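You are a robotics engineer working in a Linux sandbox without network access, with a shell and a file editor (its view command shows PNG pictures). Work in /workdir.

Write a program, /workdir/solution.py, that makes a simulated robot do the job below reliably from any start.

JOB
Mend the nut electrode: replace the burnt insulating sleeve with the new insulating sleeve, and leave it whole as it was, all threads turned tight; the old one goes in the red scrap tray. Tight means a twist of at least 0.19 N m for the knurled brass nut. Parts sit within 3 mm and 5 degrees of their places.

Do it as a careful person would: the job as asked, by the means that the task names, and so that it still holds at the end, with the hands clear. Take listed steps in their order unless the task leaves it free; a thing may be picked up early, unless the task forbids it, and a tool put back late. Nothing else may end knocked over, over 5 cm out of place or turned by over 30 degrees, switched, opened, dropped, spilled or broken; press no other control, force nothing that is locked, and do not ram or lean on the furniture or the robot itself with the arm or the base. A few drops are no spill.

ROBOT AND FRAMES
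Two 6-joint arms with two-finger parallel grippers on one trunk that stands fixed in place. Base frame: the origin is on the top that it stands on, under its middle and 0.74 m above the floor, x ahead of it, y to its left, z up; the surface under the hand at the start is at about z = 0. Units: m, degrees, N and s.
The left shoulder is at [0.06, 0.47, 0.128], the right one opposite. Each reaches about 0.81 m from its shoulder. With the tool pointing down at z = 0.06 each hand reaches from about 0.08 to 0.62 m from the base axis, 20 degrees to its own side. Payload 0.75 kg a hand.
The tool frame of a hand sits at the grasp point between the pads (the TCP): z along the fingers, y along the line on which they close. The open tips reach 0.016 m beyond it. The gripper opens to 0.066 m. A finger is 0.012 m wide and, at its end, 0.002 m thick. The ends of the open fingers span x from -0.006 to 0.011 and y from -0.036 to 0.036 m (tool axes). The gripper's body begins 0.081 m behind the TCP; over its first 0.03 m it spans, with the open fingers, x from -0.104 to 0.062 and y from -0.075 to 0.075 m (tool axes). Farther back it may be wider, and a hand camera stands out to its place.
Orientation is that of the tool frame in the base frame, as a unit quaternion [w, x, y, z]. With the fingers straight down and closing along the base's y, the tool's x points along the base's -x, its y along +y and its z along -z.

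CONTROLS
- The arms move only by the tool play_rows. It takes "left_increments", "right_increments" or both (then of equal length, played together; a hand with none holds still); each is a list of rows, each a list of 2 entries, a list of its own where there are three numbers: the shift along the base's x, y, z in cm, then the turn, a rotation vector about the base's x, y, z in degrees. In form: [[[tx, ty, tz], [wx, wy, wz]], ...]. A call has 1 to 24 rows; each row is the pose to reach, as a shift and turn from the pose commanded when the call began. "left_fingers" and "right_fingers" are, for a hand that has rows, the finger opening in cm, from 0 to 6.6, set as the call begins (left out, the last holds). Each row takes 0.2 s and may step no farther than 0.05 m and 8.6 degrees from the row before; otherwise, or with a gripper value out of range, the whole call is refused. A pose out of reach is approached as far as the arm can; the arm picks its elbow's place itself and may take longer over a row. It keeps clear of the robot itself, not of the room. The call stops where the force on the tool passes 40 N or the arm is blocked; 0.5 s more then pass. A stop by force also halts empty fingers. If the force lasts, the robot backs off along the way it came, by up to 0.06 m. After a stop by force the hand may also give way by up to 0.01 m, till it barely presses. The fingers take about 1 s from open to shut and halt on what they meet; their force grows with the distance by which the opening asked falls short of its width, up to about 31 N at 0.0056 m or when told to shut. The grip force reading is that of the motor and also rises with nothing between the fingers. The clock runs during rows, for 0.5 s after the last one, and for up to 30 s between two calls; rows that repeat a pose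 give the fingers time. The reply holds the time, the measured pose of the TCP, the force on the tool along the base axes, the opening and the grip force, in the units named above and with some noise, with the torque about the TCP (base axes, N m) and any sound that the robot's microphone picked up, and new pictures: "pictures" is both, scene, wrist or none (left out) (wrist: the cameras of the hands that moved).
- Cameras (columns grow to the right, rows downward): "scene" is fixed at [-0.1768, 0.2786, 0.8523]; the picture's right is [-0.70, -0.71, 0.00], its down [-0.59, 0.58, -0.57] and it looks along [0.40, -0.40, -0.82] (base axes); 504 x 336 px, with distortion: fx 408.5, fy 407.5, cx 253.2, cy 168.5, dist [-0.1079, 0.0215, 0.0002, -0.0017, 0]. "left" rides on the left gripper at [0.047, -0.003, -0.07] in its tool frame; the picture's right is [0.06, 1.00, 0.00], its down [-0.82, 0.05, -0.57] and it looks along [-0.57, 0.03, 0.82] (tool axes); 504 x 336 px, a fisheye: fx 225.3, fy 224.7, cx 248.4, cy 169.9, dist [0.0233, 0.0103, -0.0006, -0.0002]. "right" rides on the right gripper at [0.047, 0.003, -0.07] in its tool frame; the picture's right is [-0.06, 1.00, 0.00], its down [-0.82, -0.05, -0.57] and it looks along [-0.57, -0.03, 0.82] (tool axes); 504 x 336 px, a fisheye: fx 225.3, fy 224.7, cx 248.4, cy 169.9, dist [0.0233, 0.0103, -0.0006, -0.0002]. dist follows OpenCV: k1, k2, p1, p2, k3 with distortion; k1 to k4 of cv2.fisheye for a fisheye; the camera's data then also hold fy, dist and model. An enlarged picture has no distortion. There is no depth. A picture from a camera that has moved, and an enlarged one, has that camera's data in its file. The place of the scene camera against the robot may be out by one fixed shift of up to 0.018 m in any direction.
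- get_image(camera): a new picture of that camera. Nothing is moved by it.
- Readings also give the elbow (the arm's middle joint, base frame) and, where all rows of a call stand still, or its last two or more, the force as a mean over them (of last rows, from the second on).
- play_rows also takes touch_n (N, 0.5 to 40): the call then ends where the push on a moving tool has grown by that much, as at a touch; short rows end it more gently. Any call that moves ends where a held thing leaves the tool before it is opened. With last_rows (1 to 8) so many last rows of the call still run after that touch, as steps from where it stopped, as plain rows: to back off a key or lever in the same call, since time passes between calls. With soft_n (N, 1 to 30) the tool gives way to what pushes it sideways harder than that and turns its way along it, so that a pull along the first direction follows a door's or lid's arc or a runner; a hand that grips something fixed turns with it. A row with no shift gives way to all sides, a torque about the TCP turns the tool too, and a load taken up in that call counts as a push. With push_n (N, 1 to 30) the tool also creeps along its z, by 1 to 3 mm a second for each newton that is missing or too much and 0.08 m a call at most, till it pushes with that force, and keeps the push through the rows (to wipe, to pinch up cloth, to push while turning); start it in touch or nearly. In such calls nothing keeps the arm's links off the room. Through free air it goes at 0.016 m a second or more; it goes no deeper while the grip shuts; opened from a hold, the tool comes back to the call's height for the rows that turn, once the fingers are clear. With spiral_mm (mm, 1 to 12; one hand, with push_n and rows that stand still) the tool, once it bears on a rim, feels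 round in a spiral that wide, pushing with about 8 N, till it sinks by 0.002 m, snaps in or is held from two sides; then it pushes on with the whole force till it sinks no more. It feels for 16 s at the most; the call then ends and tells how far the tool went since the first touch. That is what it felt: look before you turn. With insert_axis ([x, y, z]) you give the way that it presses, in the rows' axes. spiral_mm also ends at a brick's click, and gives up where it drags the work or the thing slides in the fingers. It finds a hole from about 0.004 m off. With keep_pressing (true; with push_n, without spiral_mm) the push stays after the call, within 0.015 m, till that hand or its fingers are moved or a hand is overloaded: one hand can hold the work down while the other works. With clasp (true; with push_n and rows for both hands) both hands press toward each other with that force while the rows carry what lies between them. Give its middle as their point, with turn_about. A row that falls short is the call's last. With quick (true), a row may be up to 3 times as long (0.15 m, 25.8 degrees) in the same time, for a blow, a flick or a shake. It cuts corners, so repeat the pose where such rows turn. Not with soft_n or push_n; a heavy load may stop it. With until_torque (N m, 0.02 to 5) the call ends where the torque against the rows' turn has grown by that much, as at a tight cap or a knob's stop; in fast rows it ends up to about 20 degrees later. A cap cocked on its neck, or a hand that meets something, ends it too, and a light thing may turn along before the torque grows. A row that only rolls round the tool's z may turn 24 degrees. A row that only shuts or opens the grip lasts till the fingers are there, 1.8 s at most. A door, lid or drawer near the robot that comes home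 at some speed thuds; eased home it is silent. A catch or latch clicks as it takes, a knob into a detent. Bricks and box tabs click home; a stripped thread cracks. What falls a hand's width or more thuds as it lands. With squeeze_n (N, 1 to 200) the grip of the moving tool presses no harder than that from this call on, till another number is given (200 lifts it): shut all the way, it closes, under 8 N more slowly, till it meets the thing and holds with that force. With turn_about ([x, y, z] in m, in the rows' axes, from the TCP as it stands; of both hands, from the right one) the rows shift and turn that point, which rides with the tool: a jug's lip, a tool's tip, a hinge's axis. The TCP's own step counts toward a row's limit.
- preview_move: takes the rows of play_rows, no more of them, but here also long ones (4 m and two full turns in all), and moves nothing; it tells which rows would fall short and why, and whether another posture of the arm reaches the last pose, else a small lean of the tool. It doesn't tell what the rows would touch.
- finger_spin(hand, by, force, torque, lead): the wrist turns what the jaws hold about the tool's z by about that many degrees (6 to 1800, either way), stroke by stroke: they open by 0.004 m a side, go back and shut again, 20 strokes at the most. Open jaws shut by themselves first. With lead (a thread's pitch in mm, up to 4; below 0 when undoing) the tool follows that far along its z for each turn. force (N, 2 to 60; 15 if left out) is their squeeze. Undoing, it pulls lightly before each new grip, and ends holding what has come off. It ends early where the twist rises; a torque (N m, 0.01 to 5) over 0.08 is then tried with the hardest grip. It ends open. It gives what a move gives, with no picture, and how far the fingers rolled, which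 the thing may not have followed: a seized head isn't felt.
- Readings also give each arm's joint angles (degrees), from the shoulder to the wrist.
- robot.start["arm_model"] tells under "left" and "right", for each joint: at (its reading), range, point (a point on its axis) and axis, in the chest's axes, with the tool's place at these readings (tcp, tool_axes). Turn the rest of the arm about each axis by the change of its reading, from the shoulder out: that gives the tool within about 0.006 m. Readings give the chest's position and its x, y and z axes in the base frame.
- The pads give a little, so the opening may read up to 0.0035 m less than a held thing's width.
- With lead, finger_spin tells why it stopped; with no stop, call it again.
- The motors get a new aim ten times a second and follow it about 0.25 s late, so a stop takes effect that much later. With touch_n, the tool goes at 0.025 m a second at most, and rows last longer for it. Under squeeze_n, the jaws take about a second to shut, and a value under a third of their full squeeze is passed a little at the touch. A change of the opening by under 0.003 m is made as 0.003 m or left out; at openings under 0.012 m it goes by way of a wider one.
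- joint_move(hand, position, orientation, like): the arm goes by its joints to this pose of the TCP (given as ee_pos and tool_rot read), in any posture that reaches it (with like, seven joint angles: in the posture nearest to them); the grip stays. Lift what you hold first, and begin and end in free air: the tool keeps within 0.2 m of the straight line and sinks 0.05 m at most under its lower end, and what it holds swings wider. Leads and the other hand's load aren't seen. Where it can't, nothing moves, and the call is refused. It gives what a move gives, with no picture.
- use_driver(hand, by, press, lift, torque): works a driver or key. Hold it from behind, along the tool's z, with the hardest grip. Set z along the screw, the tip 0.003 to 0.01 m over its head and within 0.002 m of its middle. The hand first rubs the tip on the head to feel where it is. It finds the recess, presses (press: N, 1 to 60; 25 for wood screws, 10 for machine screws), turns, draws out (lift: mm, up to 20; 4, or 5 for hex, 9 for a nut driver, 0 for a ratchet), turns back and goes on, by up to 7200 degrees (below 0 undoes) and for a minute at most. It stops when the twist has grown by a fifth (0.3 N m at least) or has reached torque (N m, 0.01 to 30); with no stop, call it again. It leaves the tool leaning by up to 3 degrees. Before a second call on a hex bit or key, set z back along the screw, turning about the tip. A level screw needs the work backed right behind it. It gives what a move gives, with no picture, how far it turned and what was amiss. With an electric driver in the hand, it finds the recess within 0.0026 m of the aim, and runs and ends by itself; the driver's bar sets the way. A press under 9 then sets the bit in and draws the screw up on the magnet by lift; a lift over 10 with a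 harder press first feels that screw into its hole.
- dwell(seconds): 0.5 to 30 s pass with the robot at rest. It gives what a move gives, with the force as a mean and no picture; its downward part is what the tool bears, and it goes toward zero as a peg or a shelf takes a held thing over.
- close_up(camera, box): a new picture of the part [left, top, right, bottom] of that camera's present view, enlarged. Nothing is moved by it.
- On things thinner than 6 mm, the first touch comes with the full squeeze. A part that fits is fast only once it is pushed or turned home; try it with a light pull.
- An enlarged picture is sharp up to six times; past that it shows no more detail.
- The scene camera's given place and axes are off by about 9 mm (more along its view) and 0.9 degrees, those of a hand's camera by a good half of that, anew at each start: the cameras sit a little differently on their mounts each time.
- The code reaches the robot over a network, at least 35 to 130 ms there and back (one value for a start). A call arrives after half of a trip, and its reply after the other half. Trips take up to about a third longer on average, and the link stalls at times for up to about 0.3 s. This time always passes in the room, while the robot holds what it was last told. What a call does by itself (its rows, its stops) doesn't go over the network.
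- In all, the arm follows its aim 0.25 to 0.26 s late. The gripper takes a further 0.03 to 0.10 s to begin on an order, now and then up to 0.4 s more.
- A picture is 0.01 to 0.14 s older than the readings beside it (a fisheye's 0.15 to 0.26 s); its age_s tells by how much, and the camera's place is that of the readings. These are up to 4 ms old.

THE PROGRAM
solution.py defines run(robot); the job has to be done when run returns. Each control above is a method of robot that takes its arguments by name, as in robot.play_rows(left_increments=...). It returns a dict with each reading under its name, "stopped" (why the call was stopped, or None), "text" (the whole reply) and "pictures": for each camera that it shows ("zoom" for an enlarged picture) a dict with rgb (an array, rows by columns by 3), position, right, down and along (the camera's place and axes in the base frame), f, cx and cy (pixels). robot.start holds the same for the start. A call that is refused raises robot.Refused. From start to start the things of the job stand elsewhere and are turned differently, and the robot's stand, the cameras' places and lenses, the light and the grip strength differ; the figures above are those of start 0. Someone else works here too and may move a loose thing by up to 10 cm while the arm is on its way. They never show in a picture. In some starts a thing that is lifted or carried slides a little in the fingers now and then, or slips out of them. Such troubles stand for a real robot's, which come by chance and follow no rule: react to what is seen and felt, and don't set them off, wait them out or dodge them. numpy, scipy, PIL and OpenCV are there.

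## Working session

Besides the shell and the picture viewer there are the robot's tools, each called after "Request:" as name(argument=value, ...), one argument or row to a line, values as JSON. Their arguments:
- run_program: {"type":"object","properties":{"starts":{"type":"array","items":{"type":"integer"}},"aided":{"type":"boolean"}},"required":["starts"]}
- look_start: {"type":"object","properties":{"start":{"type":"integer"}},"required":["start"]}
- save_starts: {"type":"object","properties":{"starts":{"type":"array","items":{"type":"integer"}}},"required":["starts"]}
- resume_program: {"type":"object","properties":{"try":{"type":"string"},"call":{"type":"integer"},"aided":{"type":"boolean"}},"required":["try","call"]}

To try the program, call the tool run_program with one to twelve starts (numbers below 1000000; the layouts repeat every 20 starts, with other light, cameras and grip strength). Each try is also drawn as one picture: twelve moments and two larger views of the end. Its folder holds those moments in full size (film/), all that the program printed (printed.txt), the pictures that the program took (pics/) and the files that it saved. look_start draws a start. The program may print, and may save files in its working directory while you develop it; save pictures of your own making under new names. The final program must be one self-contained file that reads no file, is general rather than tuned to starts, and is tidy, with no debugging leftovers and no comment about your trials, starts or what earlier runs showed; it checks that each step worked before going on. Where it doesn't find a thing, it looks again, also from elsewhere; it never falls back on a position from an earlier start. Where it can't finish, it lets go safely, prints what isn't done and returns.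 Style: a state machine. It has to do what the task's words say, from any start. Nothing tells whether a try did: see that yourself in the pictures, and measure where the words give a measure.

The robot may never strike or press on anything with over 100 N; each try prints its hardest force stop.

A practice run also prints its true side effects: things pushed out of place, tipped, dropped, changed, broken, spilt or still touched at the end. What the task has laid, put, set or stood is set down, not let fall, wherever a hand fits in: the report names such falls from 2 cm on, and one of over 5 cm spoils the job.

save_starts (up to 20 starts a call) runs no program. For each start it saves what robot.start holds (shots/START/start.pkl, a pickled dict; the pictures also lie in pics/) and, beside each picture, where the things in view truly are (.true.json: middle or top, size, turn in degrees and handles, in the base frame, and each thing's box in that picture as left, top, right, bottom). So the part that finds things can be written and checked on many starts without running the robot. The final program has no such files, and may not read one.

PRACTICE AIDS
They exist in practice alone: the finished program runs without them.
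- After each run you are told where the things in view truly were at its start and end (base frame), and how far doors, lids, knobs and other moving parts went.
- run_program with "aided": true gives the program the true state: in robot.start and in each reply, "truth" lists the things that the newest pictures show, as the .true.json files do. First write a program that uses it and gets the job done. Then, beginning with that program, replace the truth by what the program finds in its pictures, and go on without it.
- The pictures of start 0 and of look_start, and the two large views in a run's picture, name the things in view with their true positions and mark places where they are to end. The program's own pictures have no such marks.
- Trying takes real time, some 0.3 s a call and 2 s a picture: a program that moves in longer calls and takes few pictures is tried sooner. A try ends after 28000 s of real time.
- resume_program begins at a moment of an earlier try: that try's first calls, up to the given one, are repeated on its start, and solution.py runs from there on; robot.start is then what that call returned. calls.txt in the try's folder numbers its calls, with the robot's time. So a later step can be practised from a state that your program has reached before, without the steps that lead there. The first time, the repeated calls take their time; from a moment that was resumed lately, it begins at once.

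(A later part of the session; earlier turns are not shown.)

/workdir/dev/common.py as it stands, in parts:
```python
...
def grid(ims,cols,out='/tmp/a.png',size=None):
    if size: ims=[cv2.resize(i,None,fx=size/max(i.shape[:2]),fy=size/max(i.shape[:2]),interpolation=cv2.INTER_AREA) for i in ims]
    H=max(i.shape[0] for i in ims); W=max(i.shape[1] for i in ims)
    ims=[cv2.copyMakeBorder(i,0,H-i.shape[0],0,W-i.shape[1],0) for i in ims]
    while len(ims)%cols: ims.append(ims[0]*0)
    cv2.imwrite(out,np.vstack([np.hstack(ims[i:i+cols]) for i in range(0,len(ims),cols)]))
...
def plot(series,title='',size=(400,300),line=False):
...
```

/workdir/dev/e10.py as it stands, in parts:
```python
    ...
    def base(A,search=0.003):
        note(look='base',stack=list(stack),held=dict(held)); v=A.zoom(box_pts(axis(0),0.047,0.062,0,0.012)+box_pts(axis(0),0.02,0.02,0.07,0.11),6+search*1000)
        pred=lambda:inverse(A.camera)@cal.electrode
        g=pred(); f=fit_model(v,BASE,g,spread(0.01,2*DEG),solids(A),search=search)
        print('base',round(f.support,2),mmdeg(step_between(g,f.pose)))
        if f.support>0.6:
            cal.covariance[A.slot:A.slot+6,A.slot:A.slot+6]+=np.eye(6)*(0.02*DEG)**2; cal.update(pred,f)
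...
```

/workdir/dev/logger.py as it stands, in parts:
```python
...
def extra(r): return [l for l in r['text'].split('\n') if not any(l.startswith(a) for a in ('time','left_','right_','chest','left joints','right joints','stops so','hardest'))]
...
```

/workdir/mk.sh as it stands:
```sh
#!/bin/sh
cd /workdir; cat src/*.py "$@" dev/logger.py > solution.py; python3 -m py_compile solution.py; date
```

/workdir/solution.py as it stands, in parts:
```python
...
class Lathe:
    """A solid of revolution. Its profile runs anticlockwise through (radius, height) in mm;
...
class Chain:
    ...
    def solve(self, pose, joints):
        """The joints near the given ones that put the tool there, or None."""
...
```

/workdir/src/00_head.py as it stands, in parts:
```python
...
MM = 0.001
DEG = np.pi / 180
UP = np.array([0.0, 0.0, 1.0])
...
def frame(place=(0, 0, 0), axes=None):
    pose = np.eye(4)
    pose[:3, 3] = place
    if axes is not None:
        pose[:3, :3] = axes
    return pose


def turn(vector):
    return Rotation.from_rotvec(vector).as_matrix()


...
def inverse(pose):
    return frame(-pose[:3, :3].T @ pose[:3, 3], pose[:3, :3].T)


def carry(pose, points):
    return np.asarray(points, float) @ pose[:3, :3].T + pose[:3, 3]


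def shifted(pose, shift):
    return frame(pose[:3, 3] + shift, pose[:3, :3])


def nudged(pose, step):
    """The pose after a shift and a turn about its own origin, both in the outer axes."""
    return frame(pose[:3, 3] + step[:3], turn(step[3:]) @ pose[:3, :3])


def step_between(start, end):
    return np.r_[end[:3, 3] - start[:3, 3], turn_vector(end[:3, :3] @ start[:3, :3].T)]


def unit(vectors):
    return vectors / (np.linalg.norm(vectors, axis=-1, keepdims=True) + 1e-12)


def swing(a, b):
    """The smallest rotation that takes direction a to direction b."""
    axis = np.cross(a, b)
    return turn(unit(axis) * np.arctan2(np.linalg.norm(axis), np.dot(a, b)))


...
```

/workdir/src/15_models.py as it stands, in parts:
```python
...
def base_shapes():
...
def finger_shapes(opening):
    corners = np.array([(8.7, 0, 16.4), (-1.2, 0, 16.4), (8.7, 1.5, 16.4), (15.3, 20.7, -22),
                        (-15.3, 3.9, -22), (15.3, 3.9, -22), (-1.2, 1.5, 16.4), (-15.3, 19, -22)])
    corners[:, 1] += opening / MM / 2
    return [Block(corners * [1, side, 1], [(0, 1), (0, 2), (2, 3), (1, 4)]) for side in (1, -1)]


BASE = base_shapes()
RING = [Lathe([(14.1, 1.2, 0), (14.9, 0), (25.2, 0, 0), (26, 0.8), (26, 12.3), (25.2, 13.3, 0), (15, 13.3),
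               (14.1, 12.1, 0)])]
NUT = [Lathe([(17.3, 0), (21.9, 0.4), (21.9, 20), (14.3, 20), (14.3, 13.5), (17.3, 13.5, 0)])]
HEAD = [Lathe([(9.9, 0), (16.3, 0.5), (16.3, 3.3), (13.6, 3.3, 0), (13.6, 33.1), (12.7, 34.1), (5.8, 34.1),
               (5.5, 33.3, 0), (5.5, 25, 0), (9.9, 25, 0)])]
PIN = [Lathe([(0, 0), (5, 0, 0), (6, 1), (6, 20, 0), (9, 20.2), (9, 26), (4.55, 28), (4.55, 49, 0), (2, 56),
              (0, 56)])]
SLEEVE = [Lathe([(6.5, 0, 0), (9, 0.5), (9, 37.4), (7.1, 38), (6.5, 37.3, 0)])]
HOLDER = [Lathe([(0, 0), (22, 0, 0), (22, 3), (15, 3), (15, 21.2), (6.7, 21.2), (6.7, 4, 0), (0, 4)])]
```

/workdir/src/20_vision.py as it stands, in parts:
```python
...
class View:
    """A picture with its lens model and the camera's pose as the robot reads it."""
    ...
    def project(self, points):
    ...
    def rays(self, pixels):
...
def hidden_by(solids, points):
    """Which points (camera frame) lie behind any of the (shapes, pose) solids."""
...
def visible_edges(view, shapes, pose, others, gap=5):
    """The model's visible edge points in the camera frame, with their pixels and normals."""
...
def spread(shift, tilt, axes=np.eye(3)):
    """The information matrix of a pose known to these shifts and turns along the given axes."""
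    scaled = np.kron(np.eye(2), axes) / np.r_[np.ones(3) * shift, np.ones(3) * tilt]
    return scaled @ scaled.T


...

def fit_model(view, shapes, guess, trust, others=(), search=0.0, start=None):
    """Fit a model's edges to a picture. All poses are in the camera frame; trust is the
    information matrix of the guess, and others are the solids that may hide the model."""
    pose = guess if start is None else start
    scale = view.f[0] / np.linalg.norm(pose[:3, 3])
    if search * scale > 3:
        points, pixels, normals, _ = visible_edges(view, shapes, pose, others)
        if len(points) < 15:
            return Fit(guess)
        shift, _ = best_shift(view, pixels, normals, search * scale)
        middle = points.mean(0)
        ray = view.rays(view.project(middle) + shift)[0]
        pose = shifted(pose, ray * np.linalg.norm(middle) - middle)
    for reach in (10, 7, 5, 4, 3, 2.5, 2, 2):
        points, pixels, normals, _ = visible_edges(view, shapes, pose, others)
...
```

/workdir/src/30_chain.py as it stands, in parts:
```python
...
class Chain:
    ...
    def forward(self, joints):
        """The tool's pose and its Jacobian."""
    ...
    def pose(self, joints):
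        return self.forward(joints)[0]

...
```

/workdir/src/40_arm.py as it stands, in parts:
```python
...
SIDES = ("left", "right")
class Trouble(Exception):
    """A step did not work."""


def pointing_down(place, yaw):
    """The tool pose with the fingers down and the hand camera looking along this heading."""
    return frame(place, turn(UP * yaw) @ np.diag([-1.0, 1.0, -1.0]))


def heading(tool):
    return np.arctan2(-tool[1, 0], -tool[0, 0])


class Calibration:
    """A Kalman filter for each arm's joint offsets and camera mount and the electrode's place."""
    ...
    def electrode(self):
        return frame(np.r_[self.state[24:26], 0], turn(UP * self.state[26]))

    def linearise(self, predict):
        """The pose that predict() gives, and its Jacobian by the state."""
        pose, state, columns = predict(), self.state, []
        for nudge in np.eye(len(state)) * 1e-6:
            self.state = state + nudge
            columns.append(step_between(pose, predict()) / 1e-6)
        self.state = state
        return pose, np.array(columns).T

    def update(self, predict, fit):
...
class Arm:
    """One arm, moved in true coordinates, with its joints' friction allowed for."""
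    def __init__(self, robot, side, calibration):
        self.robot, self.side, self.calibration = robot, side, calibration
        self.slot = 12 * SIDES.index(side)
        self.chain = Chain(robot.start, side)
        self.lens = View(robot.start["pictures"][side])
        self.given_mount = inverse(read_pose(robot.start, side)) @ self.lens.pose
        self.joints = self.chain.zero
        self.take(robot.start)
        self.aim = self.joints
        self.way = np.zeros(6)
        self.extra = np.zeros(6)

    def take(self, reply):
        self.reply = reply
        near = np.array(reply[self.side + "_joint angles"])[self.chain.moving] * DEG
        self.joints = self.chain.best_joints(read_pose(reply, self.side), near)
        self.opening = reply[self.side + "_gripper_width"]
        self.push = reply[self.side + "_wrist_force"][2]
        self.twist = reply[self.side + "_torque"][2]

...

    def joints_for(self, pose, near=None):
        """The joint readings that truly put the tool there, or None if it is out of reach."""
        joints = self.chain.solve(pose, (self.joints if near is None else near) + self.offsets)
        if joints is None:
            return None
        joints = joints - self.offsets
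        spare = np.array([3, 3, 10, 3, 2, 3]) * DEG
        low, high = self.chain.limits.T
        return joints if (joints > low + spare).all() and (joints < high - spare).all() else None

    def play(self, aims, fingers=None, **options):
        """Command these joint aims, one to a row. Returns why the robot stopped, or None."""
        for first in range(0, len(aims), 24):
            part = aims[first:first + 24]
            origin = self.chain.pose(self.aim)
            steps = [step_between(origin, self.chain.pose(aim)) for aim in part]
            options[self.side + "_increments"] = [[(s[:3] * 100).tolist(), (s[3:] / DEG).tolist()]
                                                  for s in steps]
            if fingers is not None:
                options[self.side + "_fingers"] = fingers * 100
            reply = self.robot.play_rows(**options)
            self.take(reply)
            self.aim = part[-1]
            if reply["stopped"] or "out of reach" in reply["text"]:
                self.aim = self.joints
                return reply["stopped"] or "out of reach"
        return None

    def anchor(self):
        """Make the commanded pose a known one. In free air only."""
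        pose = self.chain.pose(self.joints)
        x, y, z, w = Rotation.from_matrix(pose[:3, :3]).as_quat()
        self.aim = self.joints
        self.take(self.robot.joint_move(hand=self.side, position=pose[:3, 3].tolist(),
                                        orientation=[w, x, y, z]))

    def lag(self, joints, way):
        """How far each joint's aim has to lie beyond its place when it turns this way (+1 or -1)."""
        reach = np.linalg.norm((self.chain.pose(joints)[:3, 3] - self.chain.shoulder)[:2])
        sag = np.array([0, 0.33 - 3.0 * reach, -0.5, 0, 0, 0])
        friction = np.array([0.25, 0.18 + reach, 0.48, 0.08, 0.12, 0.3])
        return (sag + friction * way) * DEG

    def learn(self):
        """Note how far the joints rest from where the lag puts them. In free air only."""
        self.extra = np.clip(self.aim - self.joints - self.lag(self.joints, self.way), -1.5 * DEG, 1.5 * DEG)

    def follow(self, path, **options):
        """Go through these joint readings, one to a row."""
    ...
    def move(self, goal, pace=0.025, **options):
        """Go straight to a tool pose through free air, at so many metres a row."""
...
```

View /tmp/a.png

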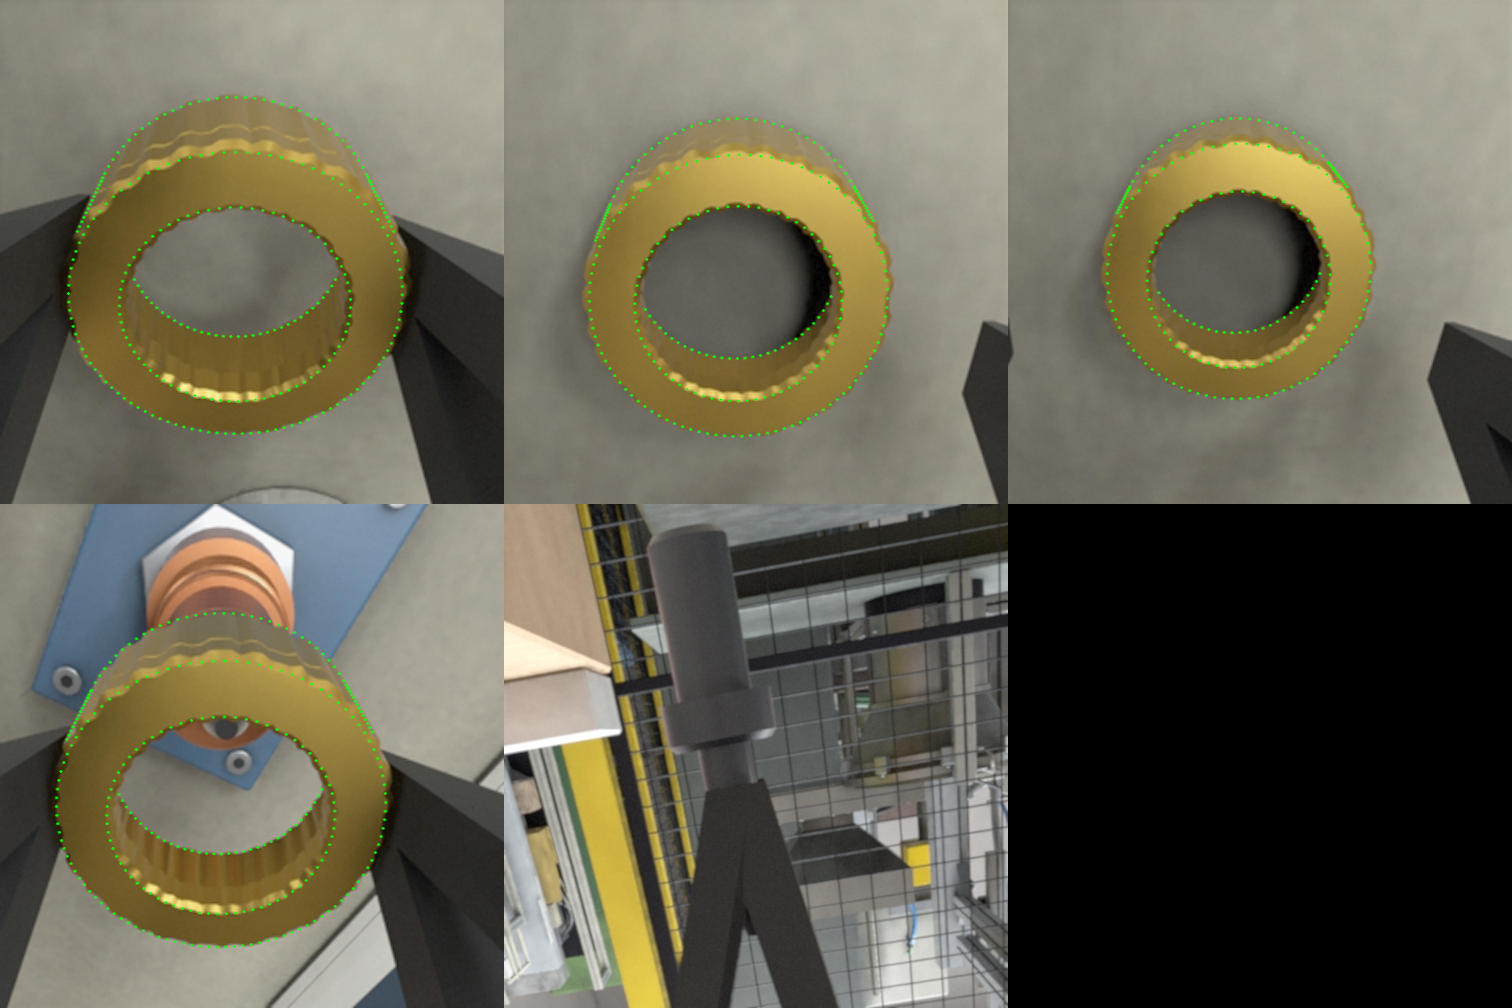

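```bash
cd /workdir; cat > dev/s5.py <<'E'
exec(open('/workdir/dev/common.py').read())
import json
np.set_printoptions(precision=2)
def tones(rgb):
    r,g,b=np.log(cv2.GaussianBlur(rgb.astype(np.float32),(0,0),0.8)+6).transpose(2,0,1); return np.dstack([(r+g+b)/3,r-b,2*g-r-b])
acc={}
for n in range(20):
    s=pickle.load(open(f'/workdir/shots/{n}/start.pkl','rb'))
    for c in ('left','right'):
        if n==13: continue
        v=View(s['pictures'][c]); t=tones(v.rgb)
        px=np.dstack(np.meshgrid(np.arange(504),np.arange(336))).reshape(-1,2); d=v.rays(px)@v.pose[:3,:3].T
        P=v.pose[:3,3]-d*v.pose[2,3]/d[:,2:]; m=(d[:,2]<-0.6)&(P[:,0]>0.05)&(P[:,0]<0.45)&(abs(P[:,1])<0.45)&(px[:,1]<100)
        rel=t-np.median(t.reshape(-1,3)[m],0)
        for th in json.load(open(f'/workdir/shots/{n}/pics/000_{c}.true.json'))['things']:
            l,tp,r,b=th['box']
            if tp<0 or b>125 or l<60 or r>440: continue
            if th['name']=='copper head':
                w=rel[max(0,tp-30):b+30,max(0,l-50):r+50].reshape(-1,3); acc.setdefault('plate',[]).append(np.median(w[w[:,1]<-0.5],0))
            w=rel[tp:b+1,l:r+1]; k=cv2.erode((np.linalg.norm(w[...,1:],axis=2)>0.1).astype(np.uint8),np.ones((3,3)))>0
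            if k.sum()>5: acc.setdefault(th['name'],[]).append(np.median(w[k],0))
for k,v in acc.items(): print(k,len(v),np.min(v,0),np.median(v,0),np.max(v,0))
L=pickle.load(open('/workdir/runs/014_start0/log.pkl','rb'))
SH={'nut':NUT,'pin':PIN,'head':HEAD,'holder':HOLDER,'old':SLEEVE,'new':SLEEVE,'ring':RING}
for i,(n,k,r,p) in enumerate(L):
    name=p.get('note',{}).get('look')
    if n=='close_up' and name in SH:
        v=View(r['pictures']['zoom']); a=p[k['camera']]; back=inverse(a['camera']); g=back@p['note']['guess']; t=tones(v.rgb)[::6,::6].reshape(-1,3)
        px=np.dstack(np.meshgrid(np.arange(0,v.size[0],6),np.arange(0,v.size[1],6))).reshape(-1,2); far=v.rays(px)
        on=hidden_by([(SH[name],g)],far)&~hidden_by([(finger_shapes(a['opening']),inverse(a['mount']))],far)
        ref=np.array([4.85,0.15,0.08]); tab=np.linalg.norm(t[:,1:]-ref[1:],axis=1)<0.04
        print(i,name,k['camera'],np.percentile(t[on]-ref,[20,50,80],axis=0).T.ravel(),'table',np.median(t[tab&~on],0) if (tab&~on).any() else None)
E
python3 dev/s5.py
```

```text
Traceback (most recent call last):
  File "/workdir/dev/s5.py", line 16, in <module>
    l,tp,r,b=th['box']
             ~~^^^^^^^
KeyError: 'box'
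```

```bash
cd /workdir; sed -i "s/            l,tp,r,b=th\['box'\]/            if 'box' not in th: continue\n            l,tp,r,b=th['box']/" dev/s5.py; python3 dev/s5.py 2>&1 | grep -v Warn
```

```text
black guide pin 31 [-0.93  0.18 -0.17] [-0.75  0.47 -0.15] [0.16 0.72 0.02]
pin holder 24 [-0.46 -0.27 -0.07] [-0.16 -0.24 -0.06] [ 0.01 -0.22 -0.03]
plate 29 [-0.86 -0.7  -0.06] [-0.42 -0.58 -0.04] [-0.24 -0.52 -0.  ]
copper head 29 [-0.83 -0.17 -0.16] [-0.41  0.34 -0.09] [ 0.45  0.76 -0.01]
knurled brass nut 22 [-0.51 -0.22 -0.12] [-0.22 -0.13 -0.06] [ 0.14  0.37 -0.03]
white spatter ring 23 [-0.49 -0.26 -0.07] [-0.28 -0.14 -0.05] [ 0.21 -0.13 -0.03]
new insulating sleeve 6 [-0.66  0.54  0.1 ] [-0.44  0.63  0.12] [-0.37  0.76  0.19]
18 ring left [-0.29  0.38  0.5  -0.13 -0.12 -0.1  -0.04 -0.03 -0.02] table [4.77 0.15 0.09]
25 ring left [-0.89  0.07  0.38 -0.13 -0.12  0.01 -0.1  -0.03 -0.02] table [4.74 0.15 0.09]
37 ring left [-0.03  0.2   0.43 -0.13 -0.12 -0.1  -0.03 -0.02 -0.01] table [4.7  0.15 0.09]
47 ring left [ 0.35  0.48  0.59 -0.13 -0.12 -0.11 -0.04 -0.03 -0.02] table [4.73 0.15 0.1 ]
98 nut left [-1.88 -0.98  0.01  0.29  0.76  1.14 -0.1   0.17  0.5 ] table [4.69 0.15 0.09]
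114 nut left [-0.93 -0.78 -0.46  0.71  1.02  1.1   0.37  0.62  0.64] table [4.7  0.15 0.09]
125 nut left [-0.7  -0.47 -0.19  0.84  0.99  1.05  0.43  0.61  0.63] table [4.74 0.15 0.09]
130 head left [-0.77 -0.58 -0.41  0.31  0.81  0.86 -0.23 -0.13 -0.11] table [4.64 0.15 0.09]
139 head left [-1.13 -0.89 -0.71  0.22  0.81  0.89 -0.22 -0.14 -0.11] table [4.7  0.15 0.09]
155 head left [-1.03 -0.71 -0.46  0.68  0.85  0.92 -0.17 -0.14 -0.12] table [4.83 0.15 0.09]
166 head left [-0.69 -0.5  -0.31  0.71  0.83  0.88 -0.15 -0.13 -0.11] table [4.77 0.15 0.09]
171 pin left [-0.92 -0.8  -0.68 -0.24 -0.19 -0.08 -0.11 -0.08 -0.05] table [4.61 0.15 0.08]
180 pin left [-1.57 -1.09 -0.85 -0.24 -0.17 -0.08 -0.12 -0.09 -0.06] table [4.77 0.15 0.08]
198 pin left [-1.92 -1.32 -0.79 -0.25 -0.16 -0.07 -0.1  -0.05 -0.02] table [4.67 0.15 0.09]
199 holder left [-0.92 -0.41 -0.31 -0.28 -0.27 -0.25 -0.06 -0.05 -0.04] table [4.72 0.15 0.09]
212 pin left [-1.25 -0.88 -0.7  -0.26 -0.2  -0.1  -0.1  -0.07 -0.04] table [4.65 0.15 0.09]
219 old right [-1.62 -1.01 -0.28 -0.05  0.64  0.93 -0.16 -0.13 -0.08] table [4.7  0.13 0.07]
226 old right [-2.59 -1.78 -0.89 -0.12 -0.01  0.95 -0.17 -0.13 -0.07] table [4.71 0.13 0.07]
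250 new left [-1.46 -0.42 -0.15  0.43  0.96  1.17  0.02  0.28  0.34] table [4.78 0.15 0.09]
261 new left [-1.64 -0.55 -0.3   0.95  1.07  1.17  0.19  0.32  0.39] table [4.63 0.15 0.08]
266 new left [-1.54 -0.52 -0.26  0.95  1.08  1.18  0.22  0.33  0.39] table [4.66 0.15 0.08]
270 new left [-1.63 -0.49 -0.11  0.93  1.05  1.2   0.04  0.32  0.37] table [4.56 0.14 0.08]
274 pin left [-1.09 -0.9  -0.67 -0.24 -0.19 -0.09 -0.1  -0.07 -0.03] table [4.7  0.15 0.09]
294 pin left [-1.52 -1.08 -0.71 -0.25 -0.2  -0.1  -0.11 -0.08 -0.04] table [4.79 0.15 0.08]
304 pin left [-1.6  -1.13 -0.75 -0.24 -0.17 -0.07 -0.12 -0.08 -0.04] table [4.7  0.15 0.08]
308 pin left [-1.01 -0.87 -0.7  -0.24 -0.17 -0.05 -0.11 -0.08 -0.04] table [4.56 0.15 0.08]
312 head left [-0.62 -0.43 -0.21  0.66  0.8   0.85 -0.14 -0.12 -0.11] table [4.8  0.15 0.09]
324 head left [-1.03 -0.76 -0.57  0.67  0.86  0.91 -0.17 -0.14 -0.12] table [4.82 0.15 0.09]
344 head left [-1.17 -0.92 -0.73  0.3   0.81  0.9  -0.23 -0.15 -0.12] table [4.69 0.15 0.09]
348 head left [-0.67 -0.48 -0.3   0.27  0.8   0.85 -0.23 -0.13 -0.11] table [4.77 0.15 0.08]
352 nut left [-0.81 -0.59 -0.27  0.04  0.97  1.05  0.03  0.61  0.64] table [4.69 0.15 0.09]
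364 nut left [-0.95 -0.68 -0.39  0.68  1.    1.1   0.33  0.62  0.64] table [4.8  0.15 0.09]
379 nut left [-1.18 -0.88 -0.62  0.63  1.04  1.12  0.25  0.59  0.65] table [4.73 0.15 0.09]
453 ring left [-0.15  0.35  0.5  -0.13 -0.12 -0.07 -0.04 -0.03 -0.01] table [4.68 0.15 0.1 ]
464 ring left [ 0.03  0.27  0.53 -0.13 -0.11 -0.1  -0.03 -0.02 -0.01] table [4.83 0.15 0.09]
481 ring left [-0.86  0.11  0.42 -0.13 -0.12 -0.03 -0.07 -0.03 -0.02] table [4.8  0.15 0.09]
485 ring left [-0.59  0.29  0.43 -0.13 -0.12 -0.09 -0.05 -0.03 -0.02] table [4.71 0.15 0.09]
```

```bash
cd /workdir; cat > dev/s6.py <<'E'
exec(open('/workdir/dev/common.py').read())
ims=[]
for n in (2,5,13):
    s=pickle.load(open(f'/workdir/shots/{n}/start.pkl','rb')); rgb=s['pictures']['left']['rgb']; ims.append(rgb[:,:,::-1].copy())
    b=cv2.GaussianBlur(rgb.astype(np.float32),(0,0),1.5); w=b[:130:3,60:460:3].reshape(-1,3)
    ims.append(plot([(w[:,1],np.clip(np.log((w[:,0]+6)/(w[:,2]+6)),-0.1,0.5))],'g v r-b',(504,336))); ims.append(plot([(w[:,1],np.clip(np.log((w[:,1]+6)/(w[:,2]+6)),-0.1,0.5))],'g v g-b',(504,336)))
grid(ims,3)
E
python3 dev/s6.py
```

```text
(no output)
```

View /tmp/a.png

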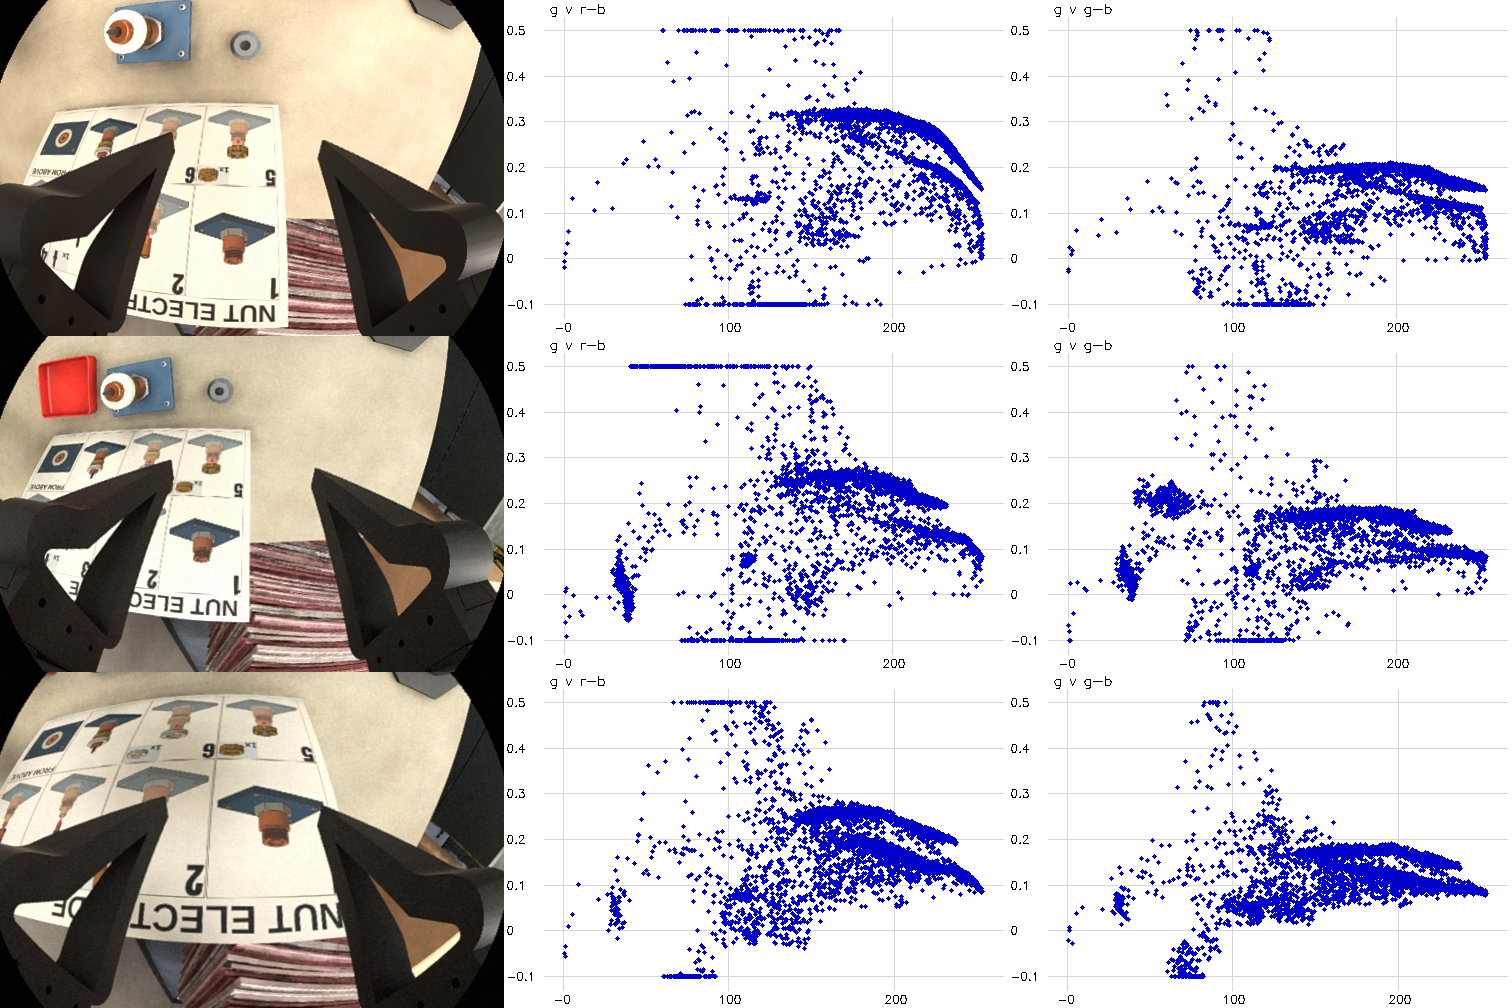

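```bash
cd /workdir; cat > dev/e12.py <<'E'
def step2(self, goal, point, rise, zone, relax, gain=0.8):
        tool, jacobian = self.chain.forward(self.joints + self.offsets)
        here = carry(tool, point)
        jacobian[:3] += np.cross(jacobian[3:].T, here - tool[:3, 3]).T
        out = unit((here - self.chain.shoulder) * [1, 1, 0])
        axes = np.kron(np.eye(2), np.array([out, np.cross(UP, out), UP]))
        error = axes @ np.r_[carry(goal, point) - here, step_between(tool, goal)[3:]]
        error = error * (np.abs(error) > zone*np.r_[MM, MM, 0, 1.6 * DEG, 1.6 * DEG, 5 * DEG]) * [gain, gain, 0, 0.6, 0.6, 0.6]
        error[2] = rise
        weights = 1 / np.r_[0.2 * MM, 0.2 * MM, 0.5 * MM, 0.5 * DEG, 0.5 * DEG, 1.5 * DEG]
        worth_reversing = np.array([0.12, 0.3, 0.1, 0.05, 0, 1]) * DEG
        used = np.ones(6, bool)
        if not error[[1,3]].any():
            used[[0,3]]=False
            if relax: self.way[[0,3]]=0; self.extra[[0,3]]=0
        for _ in range(3):
            change = np.linalg.lstsq(axes @ jacobian * used * weights[:, None], error * weights)[0]
            used &= (change * self.way > 0) | (np.abs(change) > worth_reversing)
        self.follow([self.joints + change * used])
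def experiment(robot):
    cal=Calibration(); L,R=[Arm(robot,s,cal) for s in SIDES]; robot.arms={'left':L,'right':R}
    for a in (L,R): a.anchor()
    R.move(pointing_down([0.3,-0.3,0.28],35*DEG),fingers=0)
    A=L; point=[0,0,0.04]; res={}
    def descend(goal,mode,stride,zone,relax):
        out=[]; target=carry(goal,point)
        while carry(A.tool,point)[2]-target[2]>0.003:
            q0=A.joints
            step2(A,goal,point,-stride*MM,zone,relax); e1=A.extra; A.learn()
            if mode<1:
                moved=(A.joints-q0)*A.way>0.05*DEG
                A.extra=np.where(moved,e1+mode*(A.extra-e1),A.extra)
            out.append(carry(A.tool,point)-target)
        return np.array(out)/MM
    A.move(pointing_down([0.16,0.03,0.2],-77*DEG),fingers=0)
    for rep in range(2):
      for xy in ([0.16,0.03],[0.17,-0.05]):
        for v in ((1,4,0.5,0),(1,4,0.5,1),(0.4,4,0.5,0),(0.4,4,0.5,1)):
            G=pointing_down(xy+[0.09],-77*DEG); A.move(shifted(G,[0.01*(rep*2-1),0,0.07])); A.move(shifted(G,UP*0.05))
            o=descend(G,*v); res.setdefault(v,[]).append(o)
    for k,v in res.items():
        e=np.vstack([o[3:,:2] for o in v]); d=np.linalg.norm(e,axis=1); dz=np.concatenate([np.diff(o[:,2]) for o in v])
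        print(k,len(d),'rms',np.sqrt((e**2).mean(0)),'p50 %.2f p90 %.2f max %.2f'%(*np.percentile(d,[50,90]),d.max()),'dz %.1f +- %.1f'%(dz.mean(),dz.std()))
    pickle.dump(res,open('res.pkl','wb'))
E
./mk.sh dev/e12.py
```

```text
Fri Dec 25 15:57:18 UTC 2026
```

Request:
run_program(
  starts=[0,20,40],
  aided=true,
)

```text
start 0: the program ran to its end; ended at 261 s after 232 calls; force stops 0; side effects: none; picture: runs/016_start0/film.png
truly, at the start (base frame, m): new insulating sleeve middle [0.189, 0.099, 0.019], turned -161.0 degrees; black guide pin middle [0.25, 0.02, 0.096], turned -90.0 degrees; copper head middle [0.25, 0.02, 0.087], turned -90.0 degrees; white spatter ring middle [0.25, 0.02, 0.087], turned -90.0 degrees; knurled brass nut middle [0.25, 0.02, 0.07], turned -90.0 degrees; scrap top [0.162, -0.273, 0.004], turned -72.0 degrees; leaflet middle [0.476, 0.051, 0.133], turned -93.0 degrees; pin holder middle [0.27, 0.16, 0.011], turned -90.0 degrees; red scrap tray middle [0.162, -0.273, 0.015], turned -72.0 degrees
truly, at the end (base frame, m): new insulating sleeve middle [0.189, 0.099, 0.019], turned -161.0 degrees; black guide pin middle [0.25, 0.02, 0.096], turned -90.0 degrees; copper head middle [0.25, 0.02, 0.087], turned -90.0 degrees; white spatter ring middle [0.25, 0.02, 0.087], turned -90.0 degrees; knurled brass nut middle [0.25, 0.02, 0.07], turned -90.0 degrees; scrap top [0.162, -0.273, 0.004], turned -72.0 degrees; red scrap tray middle [0.162, -0.273, 0.015], turned -72.0 degrees; pin holder middle [0.27, 0.16, 0.011], turned -90.0 degrees; leaflet middle [0.476, 0.051, 0.133], turned -93.0 degrees
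(1, 4, 0.5, 0) 37 rms [0.99 0.62] p50 1.02 p90 1.64 max 2.46 dz -4.0 +- 1.3
(1, 4, 0.5, 1) 36 rms [0.35 0.77] p50 0.52 p90 1.42 max 2.12 dz -4.0 +- 1.2
(0.4, 4, 0.5, 0) 36 rms [0.69 0.54] p50 0.79 p90 1.16 max 1.96 dz -4.1 +- 0.9
(0.4, 4, 0.5, 1) 39 rms [0.46 0.61] p50 0.54 p90 1.19 max 1.83 dz -3.9 +- 1.1
real time 147

start 20: the program ran to its end; ended at 264 s after 244 calls; force stops 0; side effects: none; picture: runs/016_start20/film.png
truly, at the start (base frame, m): new insulating sleeve middle [0.189, 0.099, 0.019], turned -161.0 degrees; black guide pin middle [0.25, 0.02, 0.096], turned -90.0 degrees; copper head middle [0.25, 0.02, 0.087], turned -90.0 degrees; white spatter ring middle [0.25, 0.02, 0.087], turned -90.0 degrees; knurled brass nut middle [0.25, 0.02, 0.07], turned -90.0 degrees; scrap top [0.162, -0.273, 0.004], turned -72.0 degrees; leaflet middle [0.476, 0.051, 0.133], turned -93.0 degrees; pin holder middle [0.27, 0.16, 0.011], turned -90.0 degrees; red scrap tray middle [0.162, -0.273, 0.015], turned -72.0 degrees
truly, at the end (base frame, m): new insulating sleeve middle [0.189, 0.099, 0.019], turned -161.0 degrees; black guide pin middle [0.25, 0.02, 0.096], turned -90.0 degrees; copper head middle [0.25, 0.02, 0.087], turned -90.0 degrees; white spatter ring middle [0.25, 0.02, 0.087], turned -90.0 degrees; knurled brass nut middle [0.25, 0.02, 0.07], turned -90.0 degrees; scrap top [0.162, -0.273, 0.004], turned -72.0 degrees; red scrap tray middle [0.162, -0.273, 0.015], turned -72.0 degrees; pin holder middle [0.27, 0.16, 0.011], turned -90.0 degrees; leaflet middle [0.476, 0.051, 0.133], turned -93.0 degrees
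(1, 4, 0.5, 0) 40 rms [0.28 0.72] p50 0.47 p90 0.96 max 2.54 dz -4.0 +- 1.4
(1, 4, 0.5, 1) 41 rms [0.59 0.36] p50 0.62 p90 1.10 max 1.30 dz -3.9 +- 1.1
(0.4, 4, 0.5, 0) 41 rms [0.67 0.72] p50 0.78 p90 1.49 max 2.62 dz -3.8 +- 1.2
(0.4, 4, 0.5, 1) 38 rms [0.24 0.49] p50 0.42 p90 0.79 max 1.32 dz -3.9 +- 1.0
real time 150

start 40: the program ran to its end; ended at 262 s after 245 calls; force stops 0; side effects: none; picture: runs/016_start40/film.png
truly, at the start (base frame, m): new insulating sleeve middle [0.189, 0.099, 0.019], turned -161.0 degrees; black guide pin middle [0.25, 0.02, 0.096], turned -90.0 degrees; copper head middle [0.25, 0.02, 0.087], turned -90.0 degrees; white spatter ring middle [0.25, 0.02, 0.087], turned -90.0 degrees; knurled brass nut middle [0.25, 0.02, 0.07], turned -90.0 degrees; scrap top [0.162, -0.273, 0.004], turned -72.0 degrees; pin holder middle [0.27, 0.16, 0.011], turned -90.0 degrees; leaflet middle [0.476, 0.051, 0.133], turned -93.0 degrees; red scrap tray middle [0.162, -0.273, 0.015], turned -72.0 degrees
truly, at the end (base frame, m): new insulating sleeve middle [0.189, 0.099, 0.019], turned -161.0 degrees; black guide pin middle [0.25, 0.02, 0.096], turned -90.0 degrees; copper head middle [0.25, 0.02, 0.087], turned -90.0 degrees; white spatter ring middle [0.25, 0.02, 0.087], turned -90.0 degrees; knurled brass nut middle [0.25, 0.02, 0.07], turned -90.0 degrees; scrap top [0.162, -0.273, 0.004], turned -72.0 degrees; red scrap tray middle [0.162, -0.273, 0.015], turned -72.0 degrees; pin holder middle [0.27, 0.16, 0.011], turned -90.0 degrees; leaflet middle [0.476, 0.051, 0.133], turned -93.0 degrees
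(1, 4, 0.5, 0) 40 rms [0.61 0.63] p50 0.70 p90 1.37 max 1.94 dz -3.9 +- 1.3
(1, 4, 0.5, 1) 40 rms [0.37 0.81] p50 0.72 p90 1.34 max 2.11 dz -4.0 +- 1.2
(0.4, 4, 0.5, 0) 40 rms [0.71 0.93] p50 0.94 p90 1.67 max 2.66 dz -4.0 +- 1.3
(0.4, 4, 0.5, 1) 41 rms [0.45 0.72] p50 0.56 p90 1.30 max 2.30 dz -3.9 +- 1.1
real time 150
```

```bash
cd /workdir; mkdir -p dev/old; cp -r src dev/old/src_014
python3 - <<'E'
import re
p='/workdir/src/00_head.py'; s=open(p).read()
s='''"""Mend the nut electrode: take it apart, swap the burnt sleeve for the new one, and rebuild it.

Things are found by colour and measured by fitting their shapes to enlarged hand-camera pictures.
The electrode's base plate serves to calibrate each arm. A state machine picks the next step
from what is known to be where, and every step is checked by sight or by feel.
"""

'''+s+'''

def flat_distance(a, b):
    return np.linalg.norm((np.asarray(a) - b)[..., :2], axis=-1)


def circle(radius, count=12):
    angles = np.arange(count) * 2 * np.pi / count
    return radius * np.c_[np.cos(angles), np.sin(angles), np.zeros(count)]


def drum(radius, bottom, top):
    return np.vstack([circle(radius) + UP * z for z in (bottom, top)])
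'''
open(p,'w').write(s)
p='/workdir/src/15_models.py'; s=open(p).read()
s=s[:s.index('BASE = base_shapes()')]+'''def hand_points(opening):
    """Points on the underside of the fingers, the camera and the gripper's body (tool frame)."""
    half = opening / MM / 2
    fingers = [(x, side * (half + y), z) for side in (1, -1) for z, width, y in
               ((16, 8, 2), (-3, 12, 12), (-22, 15, 21), (-50, 20, 32)) for x in (-width, width)]
    camera = [(x, y, -60) for x in (40, 65) for y in (-22, 0, 22)]
    body = [(x, y, -81) for x in np.linspace(-104, 62, 8) for y in np.linspace(-75, 75, 7)]
    return np.array(fingers + camera + body) * MM


BASE = base_shapes()
BODY_TOP = 70 * MM
HOLDER_FLOOR = 4 * MM
THREAD_PITCH = 1.5 * MM
THREAD_LENGTH = 6 * MM

RING = [(14.1, 1.2, 0), (14.9, 0), (25.2, 0, 0), (26, 0.8), (26, 12.3), (25.2, 13.3, 0), (15, 13.3),
        (14.1, 12.1, 0)]
NUT = [(17.2, 0.7), (18.2, 0, 0), (21.2, 0, 0), (22, 0.4), (22, 19.2, 0), (21.25, 20), (14.85, 20),
       (14.2, 19.2, 0), (14.2, 13.5, 0), (17.2, 13.5, 0)]
HEAD = [(9.9, 0), (16.3, 0.5), (16.3, 3.3), (13.6, 3.3, 0), (13.6, 33.1), (12.7, 34.1), (5.8, 34.1),
        (5.5, 33.3, 0), (5.5, 25, 0), (9.9, 25, 0)]
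PIN = [(0, 0), (5, 0, 0), (6, 1), (6, 20, 0), (9, 20.2), (9, 26), (4.55, 26, 0), (4.55, 49, 0), (2, 56),
       (0, 56)]
SLEEVE = [(6.5, 0, 0), (9, 0.5), (9, 37.4), (7.1, 38), (6.5, 37.3, 0)]
HOLDER = [(0, 0), (22, 0, 0), (22, 3), (15, 3), (15, 21.2), (6.7, 21.2), (6.7, 4, 0), (0, 4)]
TRAY = [(0, 0), (72, 0), (72, 30), (70, 30), (70, 4), (0, 4)]


class Thing:
    """A loose, roughly round thing. A part of the electrode also has (in mm) the height of its seat,
    the height above its foot for the fingertips, and its width there."""

    def __init__(self, name, colour, profile, seat=0, tip=0, width=0):
        self.name, self.colour = name, colour
        self.shapes = [Lathe(profile)]
        self.radius, self.height = self.shapes[0].a.max(0)
        self.seat, self.tip, self.width = seat * MM, tip * MM, width * MM
        self.pose = None

    def outline(self, margin=0.0):
        return drum(self.radius + margin, 0, self.height)
'''
open(p,'w').write(s)
E
cat > src/25_scan.py <<'E'

# ---------------------------------------------------------------- colours

COLOURS = {
    "table": lambda light, warm, green: (np.hypot(warm, green) < 0.045) & (light > -1.1),
    "blue": lambda light, warm, green: (warm < -0.4) & (light > -1.4),
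    "grey": lambda light, warm, green: (warm > -0.42) & (warm < -0.16) & (light > -0.8),
    "white": lambda light, warm, green: (warm > -0.25) & (warm < -0.06) & (light > 0),
    "black": lambda light, warm, green: (np.abs(warm) < 0.4) & (light < -0.6),
    "brass": lambda light, warm, green: (warm > 0.35) & (green > 0.45 * warm),
    "orange": lambda light, warm, green: (warm > 0.35) & (green > 0.05 * warm) & (green < 0.45 * warm),
    "copper": lambda light, warm, green: (warm > 0.35) & (green < 0.05 * warm) & (green > -0.5 * warm),
    "red": lambda light, warm, green: (warm > 0.5) & (green < -0.5 * warm),
}


def log_level(value):
    """The logarithm of a pixel value, with the camera's flattening of highlights undone."""
    return np.log(value + 6) + 1.2e-5 * np.maximum(value - 170, 0) ** 2


class Blob:
    """A patch of one colour: its pixels' rays from the camera, and how much bare table borders it."""

    def __init__(self, eye, rays, pixel_angle, bordered):
        self.eye, self.rays, self.pixel_angle, self.bordered = eye, rays, pixel_angle, bordered

    def points(self, height):
        return self.eye + self.rays * (height - self.eye[2]) / self.rays[:, 2:]

    def area(self, height):
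        return ((self.points(height) - self.eye) ** 2).sum() * self.pixel_angle ** 2

    def rectangle(self, height):
        """The middle of the smallest rectangle round it, its sides, and the heading of the longer."""
        middle, sides, angle = cv2.minAreaRect(self.points(height)[:, :2].astype(np.float32))
        return np.r_[middle, 0], np.sort(sides), (angle + 90 * (sides[1] > sides[0])) * DEG


class Scan:
    """A whole picture from a hand camera, with its colours taken relative to the table's.
    If the table's tint is not known yet, it is taken from the table just before the robot."""

    def __init__(self, view, camera, tint=None):
        self.view, self.camera = view, camera
        pixels = np.dstack(np.meshgrid(*map(np.arange, view.size)))
        self.rays = (view.rays(pixels.reshape(-1, 2)) @ camera[:3, :3].T).reshape(view.rgb.shape)
        self.downward = self.rays[..., 2] < -0.4
        red, green, blue = log_level(cv2.GaussianBlur(view.rgb.astype(np.float32), (0, 0), 0.8)).transpose(2, 0, 1)
        tints, light = np.dstack([red - blue, green - blue]), (red + green + blue) / 3
        lit = self.downward & (light > log_level(60)) & (red < log_level(250))
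        if tint is None:
            ahead = camera[0, 3] - camera[2, 3] * self.rays[..., 0] / np.minimum(self.rays[..., 2], -0.4)
            tint = np.median(tints[lit & (self.rays[..., 2] < -0.85) & (ahead > 0.02) & (ahead < 0.22)], axis=0)
        self.tint = tint
        plain = lit & (np.linalg.norm(tints - tint, axis=2) < 0.04)
        red, green = (c - np.minimum(blue + t, log_level(255)) for c, t in zip((red, green), tint))
        self.shades = light - np.median(light[plain] if plain.any() else light), red, 2 * green - red

    def mask(self, colour):
        mask = COLOURS[colour](*self.shades) & self.downward
        return cv2.morphologyEx(mask.astype(np.uint8), cv2.MORPH_OPEN, np.ones((3, 3), np.uint8))

    def blobs(self, colour):
        table = self.mask("table") > 0
        joined = cv2.morphologyEx(self.mask(colour), cv2.MORPH_CLOSE, np.ones((5, 5), np.uint8))
        count, labels, stats, _ = cv2.connectedComponentsWithStats(joined)
        for label in np.flatnonzero(stats[1:, cv2.CC_STAT_AREA] >= 20) + 1:
            patch = (labels == label).astype(np.uint8)
            near, far = (cv2.dilate(patch, np.ones((n, n), np.uint8)) for n in (9, 17))
            border = far > near
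            yield Blob(self.camera[:3, 3], self.rays[patch > 0], 1 / self.view.f[0],
                       table[border].mean() if border.any() else 0.0)

    def shows(self, colour, points):
        """Which of these places have that colour."""
        pixels = self.view.project(carry(inverse(self.camera), points))
        column, row = np.clip(pixels.round(), 0, self.view.size - 1).astype(int).T
        return (self.mask(colour)[row, column] > 0) & self.view.inside(pixels)
E
python3 - <<'E'
p='/workdir/src/40_arm.py'; s=open(p).read()
a=s.index('    def joints_for(self'); b=s.index('    def play(self')
s=s[:a]+'''    def reach(self, places):
        return flat_distance(places, self.chain.shoulder)

    def outward(self, place):
        """The heading from the shoulder to a place, which leaves the wrist unturned there."""
        way = place - self.chain.shoulder
        return np.arctan2(way[1], way[0])

    def joints_for(self, pose):
        """The joint readings that truly put the tool there, or None if it is out of reach."""
        seed = self.chain.zero.copy()
        turned = self.outward(pose[:3, 3]) - self.outward(self.chain.tool[:3, 3])
        seed[0] += turned * self.chain.axes[0, 2]
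        here, jacobian = self.chain.forward(seed)
        seed[5] += step_between(here, pose)[3:] @ jacobian[3:, 5]
        joints = self.chain.solve(pose, seed)
        if joints is None:
            return None
        joints = (joints - self.offsets + np.pi) % (2 * np.pi) - np.pi
        spare = np.array([3, 3, 12, 3, 2, 3]) * DEG
        low, high = self.chain.limits.T
        return joints if (joints > low + spare).all() and (joints < high - spare).all() else None

'''+s[b:]
a=s.index('    def play(self'); b=s.index('    def anchor(self')
s=s[:a]+'''    def play(self, aims, fingers=None, **options):
        """Command these joint aims, one to a row."""
        for first in range(0, len(aims), 24):
            part = aims[first:first + 24]
            origin = self.chain.pose(self.aim)
            steps = [step_between(origin, self.chain.pose(aim)) for aim in part]
            options[self.side + "_increments"] = [[(s[:3] * 100).tolist(), (s[3:] / DEG).tolist()]
                                                  for s in steps]
            if fingers is not None:
                options[self.side + "_fingers"] = fingers * 100
            reply = self.robot.play_rows(**options)
            self.take(reply)
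            self.aim = part[-1]
            if reply["stopped"] or "out of reach" in reply["text"]:
                self.aim, self.adrift = self.joints, True
                raise Trouble(f"the {self.side} hand was stopped: {reply['stopped'] or 'out of reach'}")

'''+s[b:]
s=s.replace('''        self.aim = self.joints
        self.take(self.robot.joint_move(''','''        self.aim, self.adrift = self.joints, False
        self.take(self.robot.joint_move(''')
s=s.replace('''        self.aim = self.joints
        self.way = np.zeros(6)''','''        self.aim, self.adrift = self.joints, True
        self.way = np.zeros(6)''')
s=s.replace("        self.reply = reply\n","")
a=s.index('    def learn(self')
s=s[:a]+'''    def learn(self, share=1.0):
        """Note how far the joints rest from where the lag puts them. In free air only."""
        extra = np.clip(self.aim - self.joints - self.lag(self.joints, self.way), -1.5 * DEG, 1.5 * DEG)
        self.extra = self.extra + share * (extra - self.extra)

    def follow(self, path, **options):
        """Go through these joint readings, one to a row."""
        held, aims = self.joints, []
        for joints in path:
            step = np.where(np.abs(joints - held) > 0.03 * DEG, joints - held, 0)
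            way = np.where(step != 0, np.sign(step), self.way)
            self.extra = self.extra * np.where(way != self.way, [0.4, 0.4, 1, 0.4, 1, 0.4], 1)
            self.way, held = way, held + step
            aims.append(held + self.lag(held, way) + self.extra)
        self.play(aims + aims[-1:], **options)

    def sweep(self, joints, **options):
        """Turn all joints evenly to these readings, through free air."""
        start = self.joints
        poses = [self.chain.pose(q) for q in np.linspace(start, joints, 9)]
        steps = np.array([step_between(a, b) for a, b in zip(poses, poses[1:])])
        count = int(1 + 8 * np.linalg.norm(steps.reshape(-1, 2, 3) / [[0.025], [5.5 * DEG]], axis=2).max())
        shares = np.arange(1, count + 1) / count
        shares = shares - 0.3 * np.sin(2 * np.pi * shares) / (2 * np.pi)
        self.follow(start + np.outer(shares, joints - start), **options)
        self.learn()

    def move(self, goal, **options):
        joints = self.joints_for(goal)
        if joints is None:
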